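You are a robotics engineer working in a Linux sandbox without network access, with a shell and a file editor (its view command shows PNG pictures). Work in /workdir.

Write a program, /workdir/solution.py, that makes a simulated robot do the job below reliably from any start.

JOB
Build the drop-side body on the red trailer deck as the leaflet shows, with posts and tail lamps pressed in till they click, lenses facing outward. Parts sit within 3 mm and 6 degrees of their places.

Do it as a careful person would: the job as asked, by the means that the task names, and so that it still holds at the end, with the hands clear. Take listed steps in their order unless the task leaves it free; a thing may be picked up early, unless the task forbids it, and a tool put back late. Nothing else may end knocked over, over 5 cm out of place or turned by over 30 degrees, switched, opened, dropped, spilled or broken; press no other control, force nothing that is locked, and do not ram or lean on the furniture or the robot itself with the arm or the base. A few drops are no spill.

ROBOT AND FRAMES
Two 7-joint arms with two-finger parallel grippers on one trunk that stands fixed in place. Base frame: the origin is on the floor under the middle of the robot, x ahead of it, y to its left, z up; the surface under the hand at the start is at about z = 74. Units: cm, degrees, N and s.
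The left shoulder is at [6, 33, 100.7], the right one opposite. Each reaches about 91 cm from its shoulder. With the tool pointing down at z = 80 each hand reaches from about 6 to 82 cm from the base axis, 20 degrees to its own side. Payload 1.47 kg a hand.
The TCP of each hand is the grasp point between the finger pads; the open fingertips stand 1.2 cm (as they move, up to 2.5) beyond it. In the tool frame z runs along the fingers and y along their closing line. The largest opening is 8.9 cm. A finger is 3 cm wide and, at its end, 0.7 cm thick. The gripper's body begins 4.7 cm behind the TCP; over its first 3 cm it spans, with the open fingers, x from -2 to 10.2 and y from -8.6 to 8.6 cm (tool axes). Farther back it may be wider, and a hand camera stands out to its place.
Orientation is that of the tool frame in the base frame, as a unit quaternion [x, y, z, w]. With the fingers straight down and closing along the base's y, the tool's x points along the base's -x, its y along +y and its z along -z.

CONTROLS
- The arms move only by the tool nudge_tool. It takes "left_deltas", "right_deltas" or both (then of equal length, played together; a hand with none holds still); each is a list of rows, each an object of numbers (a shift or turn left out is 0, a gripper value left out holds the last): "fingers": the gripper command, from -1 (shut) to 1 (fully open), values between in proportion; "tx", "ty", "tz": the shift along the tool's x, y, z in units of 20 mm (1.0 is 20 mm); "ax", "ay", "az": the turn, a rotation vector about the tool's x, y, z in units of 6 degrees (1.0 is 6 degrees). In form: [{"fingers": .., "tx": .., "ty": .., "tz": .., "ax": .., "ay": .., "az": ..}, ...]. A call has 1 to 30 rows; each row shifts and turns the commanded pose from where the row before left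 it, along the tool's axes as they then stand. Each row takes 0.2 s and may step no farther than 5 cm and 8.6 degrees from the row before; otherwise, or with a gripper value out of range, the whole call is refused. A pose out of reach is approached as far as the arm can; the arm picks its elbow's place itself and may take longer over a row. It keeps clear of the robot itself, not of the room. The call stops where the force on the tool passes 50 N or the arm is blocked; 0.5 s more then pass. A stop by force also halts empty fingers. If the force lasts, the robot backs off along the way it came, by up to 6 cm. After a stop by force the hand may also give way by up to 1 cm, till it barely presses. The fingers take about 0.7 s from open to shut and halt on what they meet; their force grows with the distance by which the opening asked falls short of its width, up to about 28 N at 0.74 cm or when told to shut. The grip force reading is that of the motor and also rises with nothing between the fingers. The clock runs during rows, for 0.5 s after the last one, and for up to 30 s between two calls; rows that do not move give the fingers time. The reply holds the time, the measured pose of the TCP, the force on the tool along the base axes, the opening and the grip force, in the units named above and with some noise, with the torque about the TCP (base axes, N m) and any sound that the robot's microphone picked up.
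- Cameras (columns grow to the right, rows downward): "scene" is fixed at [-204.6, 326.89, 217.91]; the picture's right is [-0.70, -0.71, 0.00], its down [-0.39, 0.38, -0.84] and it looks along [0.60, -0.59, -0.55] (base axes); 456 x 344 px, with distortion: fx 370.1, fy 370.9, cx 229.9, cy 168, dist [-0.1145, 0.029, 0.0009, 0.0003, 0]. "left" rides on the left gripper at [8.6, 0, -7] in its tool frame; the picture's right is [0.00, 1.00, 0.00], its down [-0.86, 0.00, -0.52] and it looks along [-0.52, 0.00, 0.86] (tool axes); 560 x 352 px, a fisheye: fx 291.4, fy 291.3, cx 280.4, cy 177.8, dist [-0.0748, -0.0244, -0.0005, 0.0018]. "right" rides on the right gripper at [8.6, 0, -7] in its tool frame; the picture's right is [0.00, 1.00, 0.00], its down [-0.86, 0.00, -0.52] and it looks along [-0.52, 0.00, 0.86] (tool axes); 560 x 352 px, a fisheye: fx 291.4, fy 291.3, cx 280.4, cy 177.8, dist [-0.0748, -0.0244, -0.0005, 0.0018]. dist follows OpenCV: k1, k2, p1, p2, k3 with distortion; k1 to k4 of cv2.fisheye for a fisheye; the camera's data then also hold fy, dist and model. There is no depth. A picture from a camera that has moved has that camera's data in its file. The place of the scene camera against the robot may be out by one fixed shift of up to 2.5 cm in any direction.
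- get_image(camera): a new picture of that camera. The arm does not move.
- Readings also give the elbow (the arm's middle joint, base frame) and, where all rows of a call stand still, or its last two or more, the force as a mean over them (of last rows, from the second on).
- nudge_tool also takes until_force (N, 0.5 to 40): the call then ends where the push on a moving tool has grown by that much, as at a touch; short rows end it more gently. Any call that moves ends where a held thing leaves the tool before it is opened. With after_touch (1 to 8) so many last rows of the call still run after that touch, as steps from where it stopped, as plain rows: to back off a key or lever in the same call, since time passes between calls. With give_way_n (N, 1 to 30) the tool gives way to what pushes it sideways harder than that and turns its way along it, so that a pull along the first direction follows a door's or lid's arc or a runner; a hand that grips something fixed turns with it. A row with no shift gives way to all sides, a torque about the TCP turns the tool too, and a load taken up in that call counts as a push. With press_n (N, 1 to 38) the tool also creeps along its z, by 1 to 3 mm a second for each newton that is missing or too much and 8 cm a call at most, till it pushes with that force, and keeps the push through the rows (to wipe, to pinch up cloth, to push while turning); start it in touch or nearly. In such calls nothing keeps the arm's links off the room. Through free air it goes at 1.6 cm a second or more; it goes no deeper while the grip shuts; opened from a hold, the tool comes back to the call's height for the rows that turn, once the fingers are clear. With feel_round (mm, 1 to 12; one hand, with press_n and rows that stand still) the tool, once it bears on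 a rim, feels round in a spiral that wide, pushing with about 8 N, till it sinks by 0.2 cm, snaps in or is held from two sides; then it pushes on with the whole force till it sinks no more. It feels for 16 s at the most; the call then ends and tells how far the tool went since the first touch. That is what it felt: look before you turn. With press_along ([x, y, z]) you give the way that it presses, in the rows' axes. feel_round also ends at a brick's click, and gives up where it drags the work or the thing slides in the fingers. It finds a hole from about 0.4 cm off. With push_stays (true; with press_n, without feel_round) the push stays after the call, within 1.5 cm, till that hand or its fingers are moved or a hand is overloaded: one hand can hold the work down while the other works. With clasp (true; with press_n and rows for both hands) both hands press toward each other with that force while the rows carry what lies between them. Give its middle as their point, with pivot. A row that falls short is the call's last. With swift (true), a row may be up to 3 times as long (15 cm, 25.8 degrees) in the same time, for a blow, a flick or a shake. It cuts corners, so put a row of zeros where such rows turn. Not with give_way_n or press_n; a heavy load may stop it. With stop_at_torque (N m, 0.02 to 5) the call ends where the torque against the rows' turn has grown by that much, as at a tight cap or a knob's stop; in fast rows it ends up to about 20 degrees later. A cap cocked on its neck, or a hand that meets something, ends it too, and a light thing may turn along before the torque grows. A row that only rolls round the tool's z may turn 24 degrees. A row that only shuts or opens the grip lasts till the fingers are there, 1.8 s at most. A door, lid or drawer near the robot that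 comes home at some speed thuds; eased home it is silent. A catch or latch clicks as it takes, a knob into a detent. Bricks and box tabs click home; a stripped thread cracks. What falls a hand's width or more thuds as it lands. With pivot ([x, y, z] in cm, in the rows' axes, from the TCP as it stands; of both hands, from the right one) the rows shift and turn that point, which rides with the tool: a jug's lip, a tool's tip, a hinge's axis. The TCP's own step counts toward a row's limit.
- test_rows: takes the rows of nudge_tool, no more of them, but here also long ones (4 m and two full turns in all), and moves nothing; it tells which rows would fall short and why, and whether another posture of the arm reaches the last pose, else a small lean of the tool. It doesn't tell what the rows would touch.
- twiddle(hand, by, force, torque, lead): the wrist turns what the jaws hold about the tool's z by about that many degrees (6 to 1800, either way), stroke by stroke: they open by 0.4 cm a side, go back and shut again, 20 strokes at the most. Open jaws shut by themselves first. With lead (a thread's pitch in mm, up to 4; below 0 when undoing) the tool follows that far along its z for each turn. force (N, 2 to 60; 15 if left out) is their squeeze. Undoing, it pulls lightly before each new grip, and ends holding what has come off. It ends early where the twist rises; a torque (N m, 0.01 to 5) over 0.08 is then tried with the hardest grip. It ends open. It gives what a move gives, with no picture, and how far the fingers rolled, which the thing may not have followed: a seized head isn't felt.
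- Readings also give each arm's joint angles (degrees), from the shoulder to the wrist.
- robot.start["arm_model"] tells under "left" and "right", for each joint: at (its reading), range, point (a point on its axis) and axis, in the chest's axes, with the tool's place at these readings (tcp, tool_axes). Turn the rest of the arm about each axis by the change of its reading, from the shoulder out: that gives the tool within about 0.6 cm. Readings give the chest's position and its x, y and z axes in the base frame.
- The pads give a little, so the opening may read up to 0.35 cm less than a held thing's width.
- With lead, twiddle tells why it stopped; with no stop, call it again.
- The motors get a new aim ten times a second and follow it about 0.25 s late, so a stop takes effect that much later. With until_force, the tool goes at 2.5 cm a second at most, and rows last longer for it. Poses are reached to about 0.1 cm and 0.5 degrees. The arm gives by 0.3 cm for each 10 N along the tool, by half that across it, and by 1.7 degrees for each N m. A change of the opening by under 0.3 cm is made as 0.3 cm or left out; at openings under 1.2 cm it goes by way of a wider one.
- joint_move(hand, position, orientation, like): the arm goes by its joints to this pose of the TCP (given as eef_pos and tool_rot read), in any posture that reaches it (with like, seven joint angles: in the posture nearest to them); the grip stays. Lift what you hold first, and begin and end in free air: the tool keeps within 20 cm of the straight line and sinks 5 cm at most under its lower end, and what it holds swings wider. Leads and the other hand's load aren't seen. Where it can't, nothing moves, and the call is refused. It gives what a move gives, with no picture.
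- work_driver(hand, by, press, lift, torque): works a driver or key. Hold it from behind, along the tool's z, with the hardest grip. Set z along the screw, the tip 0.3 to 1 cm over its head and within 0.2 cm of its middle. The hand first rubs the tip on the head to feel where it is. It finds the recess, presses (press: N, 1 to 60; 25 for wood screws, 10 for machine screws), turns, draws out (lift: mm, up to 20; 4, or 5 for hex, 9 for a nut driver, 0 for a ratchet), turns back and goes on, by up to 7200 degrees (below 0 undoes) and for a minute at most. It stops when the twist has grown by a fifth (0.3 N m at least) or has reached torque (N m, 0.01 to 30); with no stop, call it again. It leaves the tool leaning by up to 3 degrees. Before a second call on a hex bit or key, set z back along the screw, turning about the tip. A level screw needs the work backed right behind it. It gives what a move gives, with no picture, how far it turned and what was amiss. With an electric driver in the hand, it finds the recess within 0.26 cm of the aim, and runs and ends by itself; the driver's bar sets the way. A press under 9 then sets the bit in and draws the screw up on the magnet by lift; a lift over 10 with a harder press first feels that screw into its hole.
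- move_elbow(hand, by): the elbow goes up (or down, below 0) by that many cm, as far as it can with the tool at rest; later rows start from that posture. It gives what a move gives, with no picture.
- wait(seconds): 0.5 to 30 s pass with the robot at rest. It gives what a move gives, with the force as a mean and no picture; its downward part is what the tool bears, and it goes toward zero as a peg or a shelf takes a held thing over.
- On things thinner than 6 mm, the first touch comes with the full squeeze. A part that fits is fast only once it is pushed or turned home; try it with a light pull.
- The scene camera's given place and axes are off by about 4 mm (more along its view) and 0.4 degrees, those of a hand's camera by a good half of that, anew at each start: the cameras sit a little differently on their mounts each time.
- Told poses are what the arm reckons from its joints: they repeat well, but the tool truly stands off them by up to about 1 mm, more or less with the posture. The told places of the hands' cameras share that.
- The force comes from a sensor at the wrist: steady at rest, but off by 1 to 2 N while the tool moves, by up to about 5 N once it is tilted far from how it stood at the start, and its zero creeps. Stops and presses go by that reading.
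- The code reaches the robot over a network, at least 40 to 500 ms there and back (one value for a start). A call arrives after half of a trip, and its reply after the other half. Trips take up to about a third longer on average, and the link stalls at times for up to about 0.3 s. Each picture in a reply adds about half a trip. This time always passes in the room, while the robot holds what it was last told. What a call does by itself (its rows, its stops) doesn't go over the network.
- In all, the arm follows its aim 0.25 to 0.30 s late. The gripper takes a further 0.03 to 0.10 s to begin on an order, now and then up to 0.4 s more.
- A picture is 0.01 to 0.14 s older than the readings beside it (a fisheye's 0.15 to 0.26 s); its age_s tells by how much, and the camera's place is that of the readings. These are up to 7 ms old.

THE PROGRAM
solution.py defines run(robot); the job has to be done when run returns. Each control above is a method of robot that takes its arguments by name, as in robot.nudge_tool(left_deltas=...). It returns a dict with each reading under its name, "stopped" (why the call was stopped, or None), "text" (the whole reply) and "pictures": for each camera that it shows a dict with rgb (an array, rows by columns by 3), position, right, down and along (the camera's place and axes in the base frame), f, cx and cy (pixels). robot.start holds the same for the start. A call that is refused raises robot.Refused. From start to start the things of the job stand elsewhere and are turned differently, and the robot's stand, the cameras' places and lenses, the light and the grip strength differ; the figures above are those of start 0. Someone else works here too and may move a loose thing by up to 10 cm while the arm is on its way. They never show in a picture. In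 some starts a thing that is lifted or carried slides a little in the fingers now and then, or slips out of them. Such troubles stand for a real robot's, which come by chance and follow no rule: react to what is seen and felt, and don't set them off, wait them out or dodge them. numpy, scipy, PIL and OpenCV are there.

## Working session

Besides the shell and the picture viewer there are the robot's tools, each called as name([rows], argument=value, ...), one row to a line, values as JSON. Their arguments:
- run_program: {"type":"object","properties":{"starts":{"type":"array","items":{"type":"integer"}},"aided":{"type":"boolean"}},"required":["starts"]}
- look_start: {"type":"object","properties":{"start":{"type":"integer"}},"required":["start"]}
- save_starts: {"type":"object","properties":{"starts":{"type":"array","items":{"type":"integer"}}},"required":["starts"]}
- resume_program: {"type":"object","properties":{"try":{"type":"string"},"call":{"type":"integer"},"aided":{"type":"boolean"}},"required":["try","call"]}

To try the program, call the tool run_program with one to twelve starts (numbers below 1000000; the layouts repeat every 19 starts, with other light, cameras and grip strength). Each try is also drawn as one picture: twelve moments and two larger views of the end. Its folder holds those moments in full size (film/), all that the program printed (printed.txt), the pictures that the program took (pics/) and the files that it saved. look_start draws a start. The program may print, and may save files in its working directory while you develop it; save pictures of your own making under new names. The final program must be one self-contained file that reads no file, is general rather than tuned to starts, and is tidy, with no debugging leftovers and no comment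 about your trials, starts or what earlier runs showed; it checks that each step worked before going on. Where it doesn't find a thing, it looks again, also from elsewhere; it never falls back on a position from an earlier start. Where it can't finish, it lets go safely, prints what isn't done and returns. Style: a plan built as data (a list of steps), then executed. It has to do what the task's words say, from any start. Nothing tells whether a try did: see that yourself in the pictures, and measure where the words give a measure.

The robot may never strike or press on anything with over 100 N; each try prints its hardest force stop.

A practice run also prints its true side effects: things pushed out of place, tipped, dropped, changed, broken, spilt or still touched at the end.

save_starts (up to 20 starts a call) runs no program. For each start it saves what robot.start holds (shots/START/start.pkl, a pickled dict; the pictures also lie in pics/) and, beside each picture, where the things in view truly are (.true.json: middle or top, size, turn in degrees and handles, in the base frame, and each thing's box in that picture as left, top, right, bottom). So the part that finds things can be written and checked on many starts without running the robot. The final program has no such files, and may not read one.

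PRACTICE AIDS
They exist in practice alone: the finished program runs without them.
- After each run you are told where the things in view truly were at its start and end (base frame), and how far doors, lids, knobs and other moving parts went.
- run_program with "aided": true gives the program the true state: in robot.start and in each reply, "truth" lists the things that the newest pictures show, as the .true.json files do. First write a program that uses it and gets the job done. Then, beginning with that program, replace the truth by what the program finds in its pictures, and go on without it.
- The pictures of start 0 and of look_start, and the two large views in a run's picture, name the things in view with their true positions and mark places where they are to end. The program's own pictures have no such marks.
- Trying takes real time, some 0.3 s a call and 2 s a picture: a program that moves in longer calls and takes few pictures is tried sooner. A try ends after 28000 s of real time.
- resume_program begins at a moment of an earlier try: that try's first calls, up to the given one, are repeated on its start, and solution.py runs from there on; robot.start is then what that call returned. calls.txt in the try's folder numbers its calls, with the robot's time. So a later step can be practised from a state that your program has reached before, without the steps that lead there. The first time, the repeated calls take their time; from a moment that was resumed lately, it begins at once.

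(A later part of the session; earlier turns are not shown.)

```bash
cd /workdir && ls -la . src dev && wc -l src/*.py && cat build.sh && cat src/00* src/10_geometry.py 2>/dev/null
```

```text
.:
total 96
drwxr-xr-x 10 agent agent  4096 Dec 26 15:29 .
drwxr-xr-x 22 root  root   4096 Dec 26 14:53 ..
drwxr-xr-x  2 agent agent  4096 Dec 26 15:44 __pycache__
-rwxr-xr-x  1 agent agent   144 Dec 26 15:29 build.sh
drwxr-xr-x  2 agent agent  4096 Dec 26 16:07 dev
-rw-r--r--  1 agent agent   646 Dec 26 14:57 mont.py
drwxr-xr-x  2 agent agent  4096 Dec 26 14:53 pics
drwxr-xr-x 30 agent agent  4096 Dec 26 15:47 runs
drwxr-xr-x 21 agent agent  4096 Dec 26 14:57 shots
-rw-r--r--  1 agent agent 46141 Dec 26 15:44 solution.py
drwxr-xr-x  2 agent agent  4096 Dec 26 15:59 src
drwxr-xr-x  3 agent agent  4096 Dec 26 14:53 start0
drwxr-xr-x  2 agent agent  4096 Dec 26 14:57 v

dev:
total 1364
drwxr-xr-x  2 agent agent  4096 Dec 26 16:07 .
drwxr-xr-x 10 agent agent  4096 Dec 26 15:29 ..
-rw-r--r--  1 agent agent  1904 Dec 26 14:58 base0.py
-rw-r--r--  1 agent agent 10971 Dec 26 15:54 cal19.pkl
-rw-r--r--  1 agent agent   619 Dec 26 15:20 cal3.pkl
-rw-r--r--  1 agent agent   483 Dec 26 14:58 ex1.py
-rw-r--r--  1 agent agent  2211 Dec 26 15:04 ex2.py
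-rw-r--r--  1 agent agent  1479 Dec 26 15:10 ex3.py
-rw-r--r--  1 agent agent  1398 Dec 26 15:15 ex4.py
-rw-r--r--  1 agent agent  2509 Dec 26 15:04 kin0.py
-rw-r--r--  1 agent agent  3054 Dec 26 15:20 lib.py
-rw-r--r--  1 agent agent  5148 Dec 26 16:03 lib2.py
-rw-r--r--  1 agent agent  1717 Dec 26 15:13 reach.py
-rw-r--r--  1 agent agent  3456 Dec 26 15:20 t1.py
-rw-r--r--  1 agent agent   742 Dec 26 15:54 t10.py
-rw-r--r--  1 agent agent  2084 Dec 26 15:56 t11.py
-rw-r--r--  1 agent agent  1392 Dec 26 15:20 t2.py
-rw-r--r--  1 agent agent   764 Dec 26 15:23 t3.py
-rw-r--r--  1 agent agent  1445 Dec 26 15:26 t4.py
-rw-r--r--  1 agent agent  1327 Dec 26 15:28 t5.py
-rw-r--r--  1 agent agent   688 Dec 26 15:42 t6.py
-rw-r--r--  1 agent agent   478 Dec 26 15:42 t7.py
-rw-r--r--  1 agent agent   469 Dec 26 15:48 t8.py
-rw-r--r--  1 agent agent   787 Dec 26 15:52 t9.py
-rw-r--r--  1 agent agent  1021 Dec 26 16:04 u1.py
-rw-r--r--  1 agent agent  1293 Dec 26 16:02 u2.py
-rw-r--r--  1 agent agent  1909 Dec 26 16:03 u3.py
-rw-r--r--  1 agent agent  2427 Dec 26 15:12 und.py
-rw-r--r--  1 agent agent 57507 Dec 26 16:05 w0.pkl
-rw-r--r--  1 agent agent 69176 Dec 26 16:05 w1.pkl
-rw-r--r--  1 agent agent 70276 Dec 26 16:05 w10.pkl
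-rw-r--r--  1 agent agent 59927 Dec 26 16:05 w11.pkl
-rw-r--r--  1 agent agent 54427 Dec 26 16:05 w12.pkl
-rw-r--r--  1 agent agent 59267 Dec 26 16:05 w13.pkl
-rw-r--r--  1 agent agent 73356 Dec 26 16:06 w14.pkl
-rw-r--r--  1 agent agent 54427 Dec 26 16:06 w15.pkl
-rw-r--r--  1 agent agent 63007 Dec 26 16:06 w16.pkl
-rw-r--r--  1 agent agent 85456 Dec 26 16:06 w17.pkl
-rw-r--r--  1 agent agent 57067 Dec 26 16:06 w18.pkl
-rw-r--r--  1 agent agent 80176 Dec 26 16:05 w2.pkl
-rw-r--r--  1 agent agent 73796 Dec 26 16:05 w3.pkl
-rw-r--r--  1 agent agent 57727 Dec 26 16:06 w4.pkl
-rw-r--r--  1 agent agent 67636 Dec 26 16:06 w5.pkl
-rw-r--r--  1 agent agent 39247 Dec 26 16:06 w6.pkl
-rw-r--r--  1 agent agent 55747 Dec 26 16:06 w7.pkl
-rw-r--r--  1 agent agent 55967 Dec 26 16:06 w8.pkl
-rw-r--r--  1 agent agent 76656 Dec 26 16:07 w9.pkl
-rw-r--r--  1 agent agent  3291 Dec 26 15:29 x1.py
-rw-r--r--  1 agent agent  5158 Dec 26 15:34 x2.py
-rw-r--r--  1 agent agent  1662 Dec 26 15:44 x3.py
-rw-r--r--  1 agent agent  1913 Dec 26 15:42 xb.py

src:
total 76
drwxr-xr-x  2 agent agent  4096 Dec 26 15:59 .
drwxr-xr-x 10 agent agent  4096 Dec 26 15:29 ..
-rw-r--r--  1 agent agent 11002 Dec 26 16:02 10_geometry.py
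-rw-r--r--  1 agent agent  6590 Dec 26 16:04 20_shapes.py
-rw-r--r--  1 agent agent  7511 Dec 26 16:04 25_kinds.py
-rw-r--r--  1 agent agent 12923 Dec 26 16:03 30_vision.py
-rw-r--r--  1 agent agent  9741 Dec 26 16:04 35_search.py
-rw-r--r--  1 agent agent  2184 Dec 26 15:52 37_calibration.py
-rw-r--r--  1 agent agent  7717 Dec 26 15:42 40_arms.py
  269 src/10_geometry.py
  143 src/20_shapes.py
  164 src/25_kinds.py
  253 src/30_vision.py
  174 src/35_search.py
   34 src/37_calibration.py
  143 src/40_arms.py
 1180 total
#!/bin/bash
# build.sh [extra dev files...]
cd /workdir; cat src/*.py "$@" > solution.py; python -m py_compile solution.py && wc -l solution.py
"""Builds the drop-side body on the trailer deck, step by step as the leaflet shows.

Lengths are in cm, angles in degrees, forces in N.  A pose is a 4 x 4 matrix.
"""
import heapq
import itertools
from dataclasses import dataclass
from functools import cached_property, lru_cache

import cv2
import numpy as np
from scipy.spatial.transform import Rotation

HANDS = ("left", "right")
TABLE_Z = 74.0
UP = np.array([0.0, 0.0, 1.0])


# ---------------------------------------------------------------- poses

def pose(position=(0, 0, 0), rotation=None):
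    T = np.eye(4)
    T[:3, 3] = position
    if rotation is not None:
        T[:3, :3] = rotation
    return T


def shift(x=0.0, y=0.0, z=0.0):
    return pose((x, y, z))


def rotation_of(vector):
    """The rotation matrix of a rotation vector in degrees."""
    return cv2.Rodrigues(np.radians(np.asarray(vector, float)))[0]


def vector_of(rotation):
    """The rotation vector, in degrees, of a rotation matrix or a pose."""
    return Rotation.from_matrix(rotation[:3, :3]).as_rotvec(degrees=True)


def turn(x=0.0, y=0.0, z=0.0):
    return pose(rotation=rotation_of((x, y, z)))


def twist(six):
    return pose(six[:3], rotation_of(six[3:]))


def six_of(T):
    return np.r_[T[:3, 3], vector_of(T)]


def inverse(T):
    return pose(-T[:3, :3].T @ T[:3, 3], T[:3, :3].T)


def carry(T, points):
    return np.asarray(points, float) @ T[:3, :3].T + T[:3, 3]


def moved(T, by):
    """The pose T shifted along the base axes."""
    return pose(by) @ T


def unit(v):
    return v / (np.linalg.norm(v, axis=-1, keepdims=True) + 1e-12)


def distance(A, B):
    return float(np.linalg.norm(A[:3, 3] - B[:3, 3]))


def angle_between(A, B):
    cosine = (np.trace(A[:3, :3].T @ B[:3, :3]) - 1) / 2
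    return float(np.degrees(np.arccos(np.clip(cosine, -1, 1))))


def heading(T):
    return float(np.degrees(np.arctan2(T[1, 0], T[0, 0])))


def between(A, B, share):
    """The pose a share of the way from A to B."""
    rotation = A[:3, :3] @ rotation_of(share * vector_of(A[:3, :3].T @ B[:3, :3]))
    return pose(A[:3, 3] + share * (B[:3, 3] - A[:3, 3]), rotation)


# ---------------------------------------------------------------- solids

(WOOD, BROWN, RED, AMBER, YELLOW, GREEN, BLUE, GREY, WHITE, BLACK, HOLE, STEEL, ANY) = range(13)


def block(colour, x, y, z, frame=None):
    """A box between the given bounds; a single number stands for minus and plus that much."""
    bounds = np.array([(-b, b) if np.isscalar(b) else b for b in (x, y, z)], float)
    centre = pose(bounds.mean(axis=1))
    return (centre if frame is None else frame @ centre), np.ptp(bounds, axis=1) / 2, colour, False


def rod(colour, radius, z, frame=None):
    """A cylinder along the z axis of its frame."""
    return block(colour, radius, radius, z, frame)[:3] + (True,)


class Solids:
    """A set of boxes and cylinders, each with a frame, half sizes and a colour."""

    def __init__(self, frames, halves, colours, rounds):
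        self.frames, self.halves, self.colours, self.rounds = frames, halves, colours, rounds

    @classmethod
    def of(cls, pieces):
        return cls(*(np.array(column) for column in zip(*pieces)))

    @classmethod
    def join(cls, sets):
        columns = ("frames", "halves", "colours", "rounds")
        return cls(*(np.concatenate([getattr(s, c) for s in sets]) for c in columns))

    def at(self, T):
        return Solids(T @ self.frames, self.halves, self.colours, self.rounds)

    def subset(self, which):
        return Solids(self.frames[which], self.halves[which], self.colours[which], self.rounds[which])

    def gaps(self, points):
        """The signed distance of each point from each solid."""
        local = np.abs((points[None] - self.frames[:, None, :3, 3]) @ self.frames[:, :3, :3])
        if self.rounds.any():
            local[self.rounds, :, 0] = np.hypot(local[self.rounds, :, 0], local[self.rounds, :, 1])
            local[self.rounds, :, 1] = -1e3
        over = local - self.halves[:, None]
        outside = np.maximum(over, 0)
        return np.sqrt(np.einsum("ijk,ijk->ij", outside, outside)) + np.minimum(over.max(axis=2), 0)

    def meet(self, points, margin):
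        """Whether any of the points comes nearer than the margin to any of the solids."""
        extents = np.einsum("nij,nj->ni", np.abs(self.frames[:, :3, :3]), self.halves) + margin
        lows, highs = self.frames[:, :3, 3] - extents, self.frames[:, :3, 3] + extents
        near = ((highs > points.min(axis=0)) & (lows < points.max(axis=0))).all(axis=1)
        if not near.any():
            return False
        points = points[((points > lows[near].min(axis=0)) & (points < highs[near].max(axis=0))).all(axis=1)]
        return bool(len(points)) and bool((self.subset(near).gaps(points) < margin).any())

    def cast(self, origin, rays):
        """For each unit ray from the origin: the range, colour and normal of what it meets first."""
        offset = self.frames[:, :3, 3] - origin
        radius = np.linalg.norm(self.halves, axis=1)
        along = rays @ offset.T
        ray, solid = np.nonzero(((offset ** 2).sum(axis=1) - along ** 2 < radius ** 2) & (along > -radius))
        axes, half, is_round = self.frames[solid, :3, :3], self.halves[solid], self.rounds[solid]
        start = -np.einsum("nij,ni->nj", axes, offset[solid])
        way = np.einsum("nij,ni->nj", axes, rays[ray])
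        way[np.abs(way) < 1e-9] = 1e-9
        enter, leave = (-np.sign(way) * half - start) / way, (np.sign(way) * half - start) / way
        s, w = start[is_round, :2], way[is_round, :2]
        a, b = (w * w).sum(axis=1), (s * w).sum(axis=1)
        root = b * b - a * ((s * s).sum(axis=1) - half[is_round, 0] ** 2)
        spread = np.where(root > 0, np.sqrt(np.abs(root)), -1.0)
        enter[is_round, :2], leave[is_round, :2] = ((-b - spread) / a)[:, None], ((-b + spread) / a)[:, None]
        near = enter.max(axis=1)
        hits = np.nonzero((near < leave.min(axis=1)) & (near > 0))[0]
        hits = hits[np.argsort(-near[hits])]
        face = enter[hits].argmax(axis=1)
        normal = -np.sign(way[hits]) * np.eye(3)[face]
        curved = is_round[hits] & (face < 2)
        normal[curved] = unit((start[hits] + near[hits, None] * way[hits])[curved] * (1, 1, 0))
        ranges, colours, normals = np.full(len(rays), 1e4), np.full(len(rays), ANY), np.zeros((len(rays), 3))
        ranges[ray[hits]] = near[hits]
        colours[ray[hits]] = self.colours[solid[hits]]
        normals[ray[hits]] = np.einsum("nij,nj->ni", axes[hits], normal)
        return ranges, colours, normals


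@dataclass
class Body:
    """Solids with points on their edges, to test for clearance."""
    solids: Solids
    points: np.ndarray

    @classmethod
    def join(cls, bodies):
        return cls(Solids.join([body.solids for body in bodies]), np.vstack([body.points for body in bodies]))

    def at(self, T):
        return Body(self.solids.at(T), carry(T, self.points))

    def touches(self, other, margin=0.0):
        return other.solids.meet(self.points, margin) or self.solids.meet(other.points, margin)


def spaced(half, step):
    """The middles of equal pieces, about a step long, of the span from -half to half."""
    count = max(1, int(round(2 * half / step)))
    return (np.arange(count) + 0.5) * 2 * half / count - half


def sample_box(half, step):
    """Rows of point, direction and 0 for the edges; rows of point, normal and area for the faces."""
    edges, faces = [], []
    for a, b, c in ((0, 1, 2), (1, 2, 0), (2, 0, 1)):
        for along, sb, sc in itertools.product(spaced(half[a], step), (-1, 1), (-1, 1)):
            row = np.zeros(7)
            row[[a, b, c, 3 + a]] = along, sb * half[b], sc * half[c], 1
            edges.append(row)
        us, vs = spaced(half[b], 2.5 * step), spaced(half[c], 2.5 * step)
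        area = 4 * half[b] * half[c] / (len(us) * len(vs))
        for side, u, v in itertools.product((-1, 1), us, vs):
            row = np.zeros(7)
            row[[a, b, c, 3 + a, 6]] = side * half[a], u, v, side, area
            faces.append(row)
    return np.array(edges), np.array(faces)


def sample_rod(half, step):
    """As for a box, with -1 for the rims.  Points on the axis, with the radius, stand for the outline."""
    radius, length = half[0], half[2]
    edges = [(0, 0, z, 0, 0, 1, radius) for z in spaced(length, step)]
    edges += [(radius * np.cos(a), radius * np.sin(a), z, -np.sin(a), np.cos(a), 0, -1)
              for a in spaced(np.pi, min(step / radius, 0.6)) for z in (-length, length)]
    heights, around = spaced(length, 2.5 * step), spaced(np.pi, 0.8)
    area = 4 * np.pi * radius * length / (len(heights) * len(around))
    faces = [(radius * np.cos(a), radius * np.sin(a), z, np.cos(a), np.sin(a), 0, area)
             for a in around for z in heights]
    faces += [(0.6 * radius * np.cos(a), 0.6 * radius * np.sin(a), side * length, 0, 0, side,
               np.pi * radius ** 2 / len(around)) for a in around for side in (-1, 1)]
    return np.array(edges, float), np.array(faces, float)


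def carry_samples(T, rows):
    return np.c_[carry(T, rows[:, :3]), rows[:, 3:6] @ T[:3, :3].T, rows[:, 6:]]


class Shape:
    """The model of one thing: its solids, and points sampled along their edges and over their faces."""

    def __init__(self, solids, edges, faces):
        self.solids, self.edges, self.faces = solids, edges, faces
        self.edge_points, self.edge_ways, (self.edge_radii, self.edge_steps) = edges[:, :3], edges[:, 3:6], edges[:, 6:].T
        self.face_points, self.face_normals = faces[:, :3], faces[:, 3:6]
        self.face_areas, self.face_colours = faces[:, 6], faces[:, 7].astype(int)
        self.centre = (self.face_points.min(axis=0) + self.face_points.max(axis=0)) / 2

    @classmethod
    def of(cls, pieces, step):
        solids, edges, faces = Solids.of(pieces), [], []
        for frame, half, colour, is_round in pieces:
            edge, face = (carry_samples(frame, rows) for rows in (sample_rod if is_round else sample_box)(half, step))
            edges.append(np.c_[edge, np.full(len(edge), step)])
            faces.append(np.c_[face, np.full(len(face), colour)])
        edges, faces = np.vstack(edges), np.vstack(faces)
        return cls(solids, edges[(solids.gaps(edges[:, :3]).min(axis=0) > -0.01) | (edges[:, 6] > 0)],
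                   faces[solids.gaps(faces[:, :3] + 0.004 * faces[:, 3:6]).min(axis=0) > 0])

    @classmethod
    def group(cls, members):
        """One shape of several, each given with its pose."""
        return cls(Solids.join([shape.solids.at(T) for shape, T in members]),
                   np.vstack([carry_samples(T, shape.edges) for shape, T in members]),
                   np.vstack([carry_samples(T, shape.faces) for shape, T in members]))

    @cached_property
    def body(self):
        cells = np.unique(np.floor(self.edge_points / 0.45), axis=0, return_index=True)[1]
        return Body(self.solids, self.edge_points[cells])
```

```bash
cd /workdir && cat src/20_shapes.py src/25_kinds.py
```

```text
# ---------------------------------------------------------------- the shapes of the kit

# The deck's frame lies in the middle of its top, with x toward the tail lamps.  Every part's frame
# lies where the part bears when it is fitted, with z up.  A holder's frame lies on the table.
DECK_HEIGHT = 4.6
POST_HEIGHT = 5.2
POCKET_DEPTH = 1.0
CRADLE_HEIGHT = 6.92
POST_HOLES = [(x, y) for x in (-16, 0, 16) for y in (-8, 8)]
LAMP_SLOTS = [(20.0, -5.5), (20.0, 5.5)]
ALONG_X = turn(y=90)
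BOTH_SIDES = (np.eye(4), turn(z=180))


def ledge_pieces():
    """The front ledge with its two pockets, and the rear one with its two slots."""
    rims = [((-22.18, -21.45), 7.0), ((-18.45, -17.05), 7.0), ((-21.45, -18.45), (-7.0, -5.32)),
            ((-21.45, -18.45), (0.52, 3.75)), ((-21.45, -18.45), (5.3, 7.0)),
            ((-21.45, -20.75), (3.75, 5.3)), ((-19.2, -18.45), (3.75, 5.3))]
    return ([block(GREY, x, y, (-POCKET_DEPTH, 0)) for x, y in rims]
            + [block(GREY, (-22.18, -17.05), 7.0, (-1.75, -POCKET_DEPTH)), block(GREY, (17.05, 21.18), 8.5, (-1.75, 0))]
            + [block(HOLE, 0.26, 0.52, (0, 0.012), shift(x, y)) for x, y in LAMP_SLOTS])


def deck_shape():
    return Shape.of([block(RED, 17.05, 9.1, (-1.75, 0)), block(WOOD, 15.17, 7.2, (0, 0.012)),
                     block(ANY, 16.0, 6.0, (-DECK_HEIGHT, -1.75))] + ledge_pieces()
                    + [block(HOLE, 0.49, 0.49, (0, 0.012), shift(x, y)) for x, y in POST_HOLES], 0.2)


def post_shape():
    ribs = [block(RED, 0.27, 0.27, (0, POST_HEIGHT), shift(x, y)) for x in (-0.53, 0.53) for y in (-0.53, 0.53)]
    return Shape.of(ribs + [block(RED, 0.38, 0.38, (0, POST_HEIGHT)), block(RED, 0.42, 0.42, (-1.1, 0)),
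                            block(RED, 0.33, 0.33, (-1.3, -1.1)), rod(STEEL, 0.25, (POST_HEIGHT, 6.2))], 0.12)


def panel_shape(colour, crest=False, stripes=False):
    pieces = [block(colour, 6.9, 0.3, (0, 4.6)), block(colour, 7.55, 0.2, (0, 4.6))]
    if crest:
        pieces.append(block(colour, 5.4, 0.3, (4.6, 6.8)))
        pieces += [block(colour, (-0.7, 0), 0.3, 1.3, side @ shift(6.15, 0, 5.7) @ turn(y=-34.3)) for side in BOTH_SIDES]
    if stripes:
        pieces.append(block(ANY, 6.4, 0.31, (0.5, 4.1)))
    return Shape.of(pieces, 0.2)


def bow_shape():
    outline = [(0, 6.65), (3.0, 6.5), (5.8, 6.1), (7.0, 5.6), (7.75, 4.7), (8.0, 3.6), (8.0, 1.3)]
    pieces = []
    for side in BOTH_SIDES:
        for (x0, z0), (x1, z1) in zip(outline, outline[1:]):
            slope = np.degrees(np.arctan2(z0 - z1, x1 - x0))
            pieces.append(block(STEEL, (-0.05, np.hypot(x1 - x0, z1 - z0) + 0.05), 0.5, 0.27,
                                side @ shift(x0, 0, z0) @ turn(y=slope)))
        pieces += [rod(STEEL, 0.7, (0, 1.3), side @ shift(8.0)), block(STEEL, (0.5, 0.75), 0.5, (6.85, 8.0), side)]
    return Shape.of(pieces, 0.15)


def pole_shape():
    return Shape.of([rod(STEEL, 0.45, 17.3, ALONG_X)]
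                    + [rod(BLACK, 0.6, (17.3, 17.8), side @ ALONG_X) for side in BOTH_SIDES], 0.2)


def lamp_shape():
    lenses = [block(colour, (0.5, 0.7), 0.48, (0.1, 1.5), shift(0, y))
              for colour, y in ((RED, -1.02), (AMBER, 0), (RED, 1.02))]
    return Shape.of(lenses + [block(BLACK, 0.5, 1.6, (0, 1.6)), block(BLACK, 0.2, 0.42, (-0.9, 0))], 0.1)


def toolbox_shape():
    latches = [block(ANY, 1.44, 0.27, (1.55, 2.7), shift(0, y)) for y in (-1.6, 1.6)]
    return Shape.of([block(GREEN, 1.33, 2.75, (0, 2.5)), block(GREEN, 1.39, 2.8, (2.5, 3.05))] + latches, 0.15)


def extinguisher_shape():
    return Shape.of([rod(RED, 0.65, (0, 1.15)), rod(STEEL, 0.66, (1.15, 2.28)), rod(RED, 0.65, (2.28, 3.0)),
                     rod(RED, 0.55, (3.0, 3.3)), rod(RED, 0.38, (3.3, 3.55)), rod(BLACK, 0.28, (3.55, 4.15))], 0.1)


def comb_shape():
    teeth = [block(BROWN, 0.8, 0.25, (0.8, 2.2), shift(x, 3.3 * slot + y))
             for x in (-6.0, 6.0) for slot in np.arange(6) - 2.5 for y in (-0.62, 0.62)]
    return Shape.of([block(BROWN, 7.0, 10.05, (0, 0.8))] + teeth, 0.25)


def pole_rest_shape():
    forks = [block(BROWN, 0.6, (0.5, 1.0), (2.95, 3.9), shift(x) @ side) for x in (-10, 10) for side in BOTH_SIDES]
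    return Shape.of([block(BROWN, 11.0, 1.5, (0, 0.6))] + forks
                    + [block(BROWN, 0.6, 1.0, (0.6, 2.95), shift(x)) for x in (-10, 10)], 0.25)


def board_shape(x, y, height):
    return Shape.of([block(BROWN, x, y, (0, height))], 0.25)


def lamp_block_shape():
    return Shape.of([block(BROWN, 1.98, 3.6, (0, 1.5))]
                    + [block(HOLE, 0.57, 0.3, (1.5, 1.512), shift(0, y)) for y in (-2, 2)], 0.2)


def leaflet_shape():
    return Shape.of([block(WHITE, (0, 0.3), 21.0, (0, 29.8), shift(z=0.6) @ turn(y=29)),
                     block(ANY, (0.4, 15.0), 15.0, (0, 0.3))], 0.6)


# ---------------------------------------------------------------- the gripper

WIDE_OPEN = 8.9
HALF_FINGER = 1.5
DOWN = turn(y=180)


def fingertip(opening):
    """How far the fingertips stand beyond the TCP."""
    return float(np.interp(opening, (2.7, 4.3, 5.8, 7.4, WIDE_OPEN), (2.5, 2.35, 2.1, 1.7, 1.2)))


def finger_pieces(opening, shut_to=None):
    """The fingers with their links and the palm; with shut_to, all the room that they sweep in shutting."""
    shut_to = opening if shut_to is None else shut_to
    tip, inner, outer = fingertip(shut_to), shut_to / 2, opening / 2
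    return ([block(BLACK, HALF_FINGER, (inner, outer + 0.7), (tip - 1.6, tip), side) for side in BOTH_SIDES]
            + [block(BLACK, HALF_FINGER, (inner, outer + 1.3), (tip - 4.4, tip - 1.6), side) for side in BOTH_SIDES]
            + [block(BLACK, 1.6, (inner + 0.3, outer + 2.8), (tip - 6.4, tip - 4.4), side) for side in BOTH_SIDES]
            + [block(BLACK, 2.0, outer + 4.3, (-9.0, tip - 6.4))])


def housing_pieces():
    """The gripper's housing, its camera and the wrist."""
    return [block(ANY, 3.6, 5.4, (-17.0, -7.0)), block(ANY, (-5.9, -3.0), 1.8, (-12.0, -7.8)),
            block(ANY, (3.0, 10.9), 2.4, (-10.6, -6.3)), rod(ANY, 4.8, (-30.0, -17.0))]


@lru_cache(maxsize=None)
def hand_body(opening, shut_to=None):
    """The room that a hand needs: itself with a margin that is narrow at the fingers and wider behind them."""
    pieces = finger_pieces(opening, shut_to) + housing_pieces()
    margins = [0.1] * 4 + [0.3] * 2 + [0.6] * (len(pieces) - 6)
    shape = Shape.of([(frame, half + margin, colour, is_round)
                      for (frame, half, colour, is_round), margin in zip(pieces, margins)], 1.0)
    return Body(shape.solids, np.vstack([shape.edge_points, shape.face_points]))


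# ---------------------------------------------------------------- the kinds of things, and how to hold them

LEANS = (0, -15, 15, -30, 30, -45, 45)
STEEP_LEANS = LEANS + (-60, 60)
FINGER_PLAY = 1.6


@dataclass(eq=False)
class Grip:
    tool: np.ndarray  # the pose of the TCP in the part's frame
    width: float
    cost: float = 0.0

    @property
    def opening(self):
        return min(WIDE_OPEN, self.width + FINGER_PLAY)

    @cached_property
    def body(self):
        return hand_body(self.opening, self.width).at(self.tool)


def pinches(frame, width, depth, leans=LEANS, cost=0.0):
    """Grips that close along the y axis of a frame and reach down its z axis, so far past its origin."""
    grips = []
    for lean in leans:
        tip = turn(y=lean) @ shift(-HALF_FINGER * np.clip(lean / 30, -1, 1))
        lowest = tip[2, 3] - HALF_FINGER * abs(tip[2, 0])
        tool = frame @ shift(z=-depth - lowest) @ tip @ DOWN @ shift(z=-fingertip(width))
        grips += [Grip(tool @ side, width, cost + (lean / 18) ** 2) for side in BOTH_SIDES]
    return grips


def even_turns(count):
    return [turn(z=360 * i / count) for i in range(count)]


@dataclass(eq=False)
class Kind:
    name: str
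    shape: Shape
    colours: tuple      # the colours that give it away
    rests: tuple = ()   # how it can lie on a flat top: its turn, and the yaw after which that looks the same
    twins: tuple = (np.eye(4),)  # the turns that leave it as it is
    holds: tuple = ()   # its grips, apart from those that its twins add
    entry: float = 0.0  # how far it sinks from the first touch of its socket to its seat
    clicks: bool = False
    load: tuple = ()    # the parts that it holds at first, with their poses

    @cached_property
    def grips(self):
        grips = {}
        for twin, hold in itertools.product(self.twins, self.holds):
            grip = Grip(twin @ hold.tool, hold.width, hold.cost)
            behind_fingers = grip.body.solids.subset(slice(6, None))
            if not behind_fingers.meet(self.shape.body.points, 0.0):
                grips.setdefault(tuple(np.round(grip.tool, 2).ravel() + 0.0), grip)
        return list(grips.values())

    def lying(self, height):
        """Its poses at rest on a top of this height, over the origin, each with its period of yaw."""
        return [(shift(z=height - carry(T, self.shape.face_points)[:, 2].min())
                 @ pose(-carry(T, self.shape.centre) * (1, 1, 0)) @ T, period) for T, period in self.rests]


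def lamp_kind():
    """A lying lamp is taken low by its ends, which leaves their upper half to the other hand."""
    front, back = shift(0.5) @ turn(y=90), shift(-0.5) @ turn(y=-90)
    holds = (pinches(shift(z=1.6), 3.2, 0.7, (0, -15, 15, -30, 30))
             + pinches(shift(z=-0.87) @ front, 3.2, 0.86, (0,), cost=1)
             + pinches(shift(z=-0.87) @ back, 3.2, 1.05, (0,), cost=1)
             + pinches(shift(z=0.8) @ front, 3.2, 0.87, STEEP_LEANS)
             + pinches(shift(z=0.8) @ back, 3.2, 1.05)
             + pinches(turn(x=180), 3.2, 0.62, (0, -30, 30), cost=2))
    rests = ((turn(y=-90), 360), (turn(y=90), 360), (turn(x=180), 360))
    return Kind("tail lamp", lamp_shape(), (RED, AMBER, BLACK), rests, holds=holds, entry=0.9, clicks=True)


def toolbox_kind():
    holds = (pinches(shift(z=3.05), 2.8, 1.7) + pinches(shift(z=3.05) @ turn(z=90), 5.6, 1.7, cost=1)
             + pinches(shift(1.39, 0, -0.45) @ turn(y=90), 5.5, 2.0, (0,), cost=2))
    rests = ((np.eye(4), 180), (turn(y=90), 360))
    return Kind("toolbox", toolbox_shape(), (GREEN,), rests, BOTH_SIDES, holds, POCKET_DEPTH)


def extinguisher_kind():
    holds = (pinches(shift(z=3.4), 1.3, 1.9, STEEP_LEANS)
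             + pinches(shift(0.65, 0, -0.3) @ turn(y=90), 1.3, 1.12, (0,), cost=2)
             + pinches(shift(0.65, 0, 1.7) @ turn(y=90), 1.3, 1.12, (0, -30, 30), cost=2))
    rests = ((np.eye(4), 1), (turn(y=90), 360))
    return Kind("fire extinguisher", extinguisher_shape(), (RED,), rests, even_turns(12), holds, POCKET_DEPTH)


def post_kind():
    holds = (pinches(shift(z=POST_HEIGHT), 1.6, 2.45)
             + pinches(shift(0.8, 0, 0.9) @ turn(y=90), 1.6, 1.35, (0,), cost=2)
             + pinches(shift(0.8, 0, 2.6) @ turn(y=90), 1.6, 1.35, (0, -30, 30), cost=2))
    return Kind("post", post_shape(), (RED,), ((turn(y=90), 360),), even_turns(4), holds, 1.3, clicks=True)


def panel_kind(name, colour, height=4.6, **looks):
    holds = [grip for x, cost in ((0, 0), (2.5, 1), (4.5, 2.5)) for grip in
             pinches(shift(x, 0, height), 0.6, 1.9, STEEP_LEANS, cost)]
    holds += [grip for x in (-3.8, 3.8) for grip in
              pinches(shift(x, 0.3, height / 2) @ turn(x=-90), height, 0.47, (0,), cost=3)]
    return Kind(name, panel_shape(colour, **looks), (colour,), ((turn(x=90), 360),), BOTH_SIDES, holds, POST_HEIGHT)


def bow_kind():
    holds = pinches(shift(z=CRADLE_HEIGHT), 1.0, 1.1) + pinches(shift(4.0, 0, 6.63), 1.0, 1.1, cost=2)
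    holds += [grip for x in (-4.4, 4.4) for grip in
              pinches(shift(x, 0.5, 6.3) @ turn(y=np.sign(x) * 8) @ turn(x=-90), 0.55, 0.85, (0,), cost=3)]
    return Kind("roof bow", bow_shape(), (STEEL,), ((turn(x=90), 360),), BOTH_SIDES, holds, 1.1)


def pole_kind():
    holds = [grip for x, cost in ((3.2, 0), (6.0, 1), (12.8, 6)) for grip in
             pinches(shift(x), 0.9, 0.9, LEANS, cost) + pinches(shift(x), 0.9, 0.45, (0,), cost + 4)]
    return Kind("ridge pole", pole_shape(), (STEEL,), ((np.eye(4), 180),), BOTH_SIDES, holds, 1.1)


def holder_kind(name, shape, colours, period, load=()):
    return Kind(name, shape, colours, ((np.eye(4), period),), load=load)


LAMP, TOOLBOX, EXTINGUISHER = lamp_kind(), toolbox_kind(), extinguisher_kind()
POST, BOW, POLE = post_kind(), bow_kind(), pole_kind()
SIDE_PANEL = panel_kind("side panel", GREY)
TAILGATE = panel_kind("tailgate", YELLOW, stripes=True)
HEADBOARD = panel_kind("headboard", BLUE, 6.8, crest=True)

DECK = holder_kind("deck", deck_shape(), (RED, GREY), 360)
LEDGES = Shape.of(ledge_pieces(), 0.2)
POST_BLOCK = holder_kind("post block", board_shape(7.05, 4.4, 2.0), (RED,), 180,
                         [(POST, shift(x, y, 2.0)) for x in (-4.7, 0, 4.7) for y in (-2.35, 2.35)])
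COMB = holder_kind("panel comb", comb_shape(), (GREY, YELLOW, BLUE), 360,
                   [(kind, shift(0, 3.3 * (slot - 2.5), 0.8))
                    for slot, kind in enumerate([SIDE_PANEL] * 4 + [TAILGATE, HEADBOARD])])
BOW_RACK = holder_kind("bow rack", board_shape(9.15, 5.4, 1.0), (STEEL,), 180, [(BOW, shift(0, y, 1.0)) for y in (-4, 0, 4)])
POLE_REST = holder_kind("pole rest", pole_rest_shape(), (STEEL, BROWN), 180, [(POLE, shift(z=3.4))])
LAMP_BLOCK = holder_kind("lamp block", lamp_block_shape(), (BROWN,), 180)
LEAFLET = holder_kind("leaflet", leaflet_shape(), (WHITE,), 360)


@dataclass
class Step:
    """Parts of one kind that go to these seats on the deck, in any order."""
    kind: Kind
    seats: list


PLAN = [
    Step(LAMP, [shift(x, y) for x, y in LAMP_SLOTS]),
    Step(EXTINGUISHER, [shift(-19.97, 4.53, -POCKET_DEPTH)]),
    Step(TOOLBOX, [shift(-19.95, -2.4, -POCKET_DEPTH)]),
    Step(POST, [shift(x, y) for x, y in POST_HOLES]),
    Step(SIDE_PANEL, [shift(x, y) for x in (-8, 8) for y in (-8, 8)]),
    Step(TAILGATE, [shift(16) @ turn(z=90)]),
    Step(HEADBOARD, [shift(-16) @ turn(z=90)]),
    Step(BOW, [shift(x, 0, POST_HEIGHT) @ turn(z=90) for x in (-16, 0, 16)]),
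    Step(POLE, [shift(z=POST_HEIGHT + CRADLE_HEIGHT + 0.45)]),
]
```

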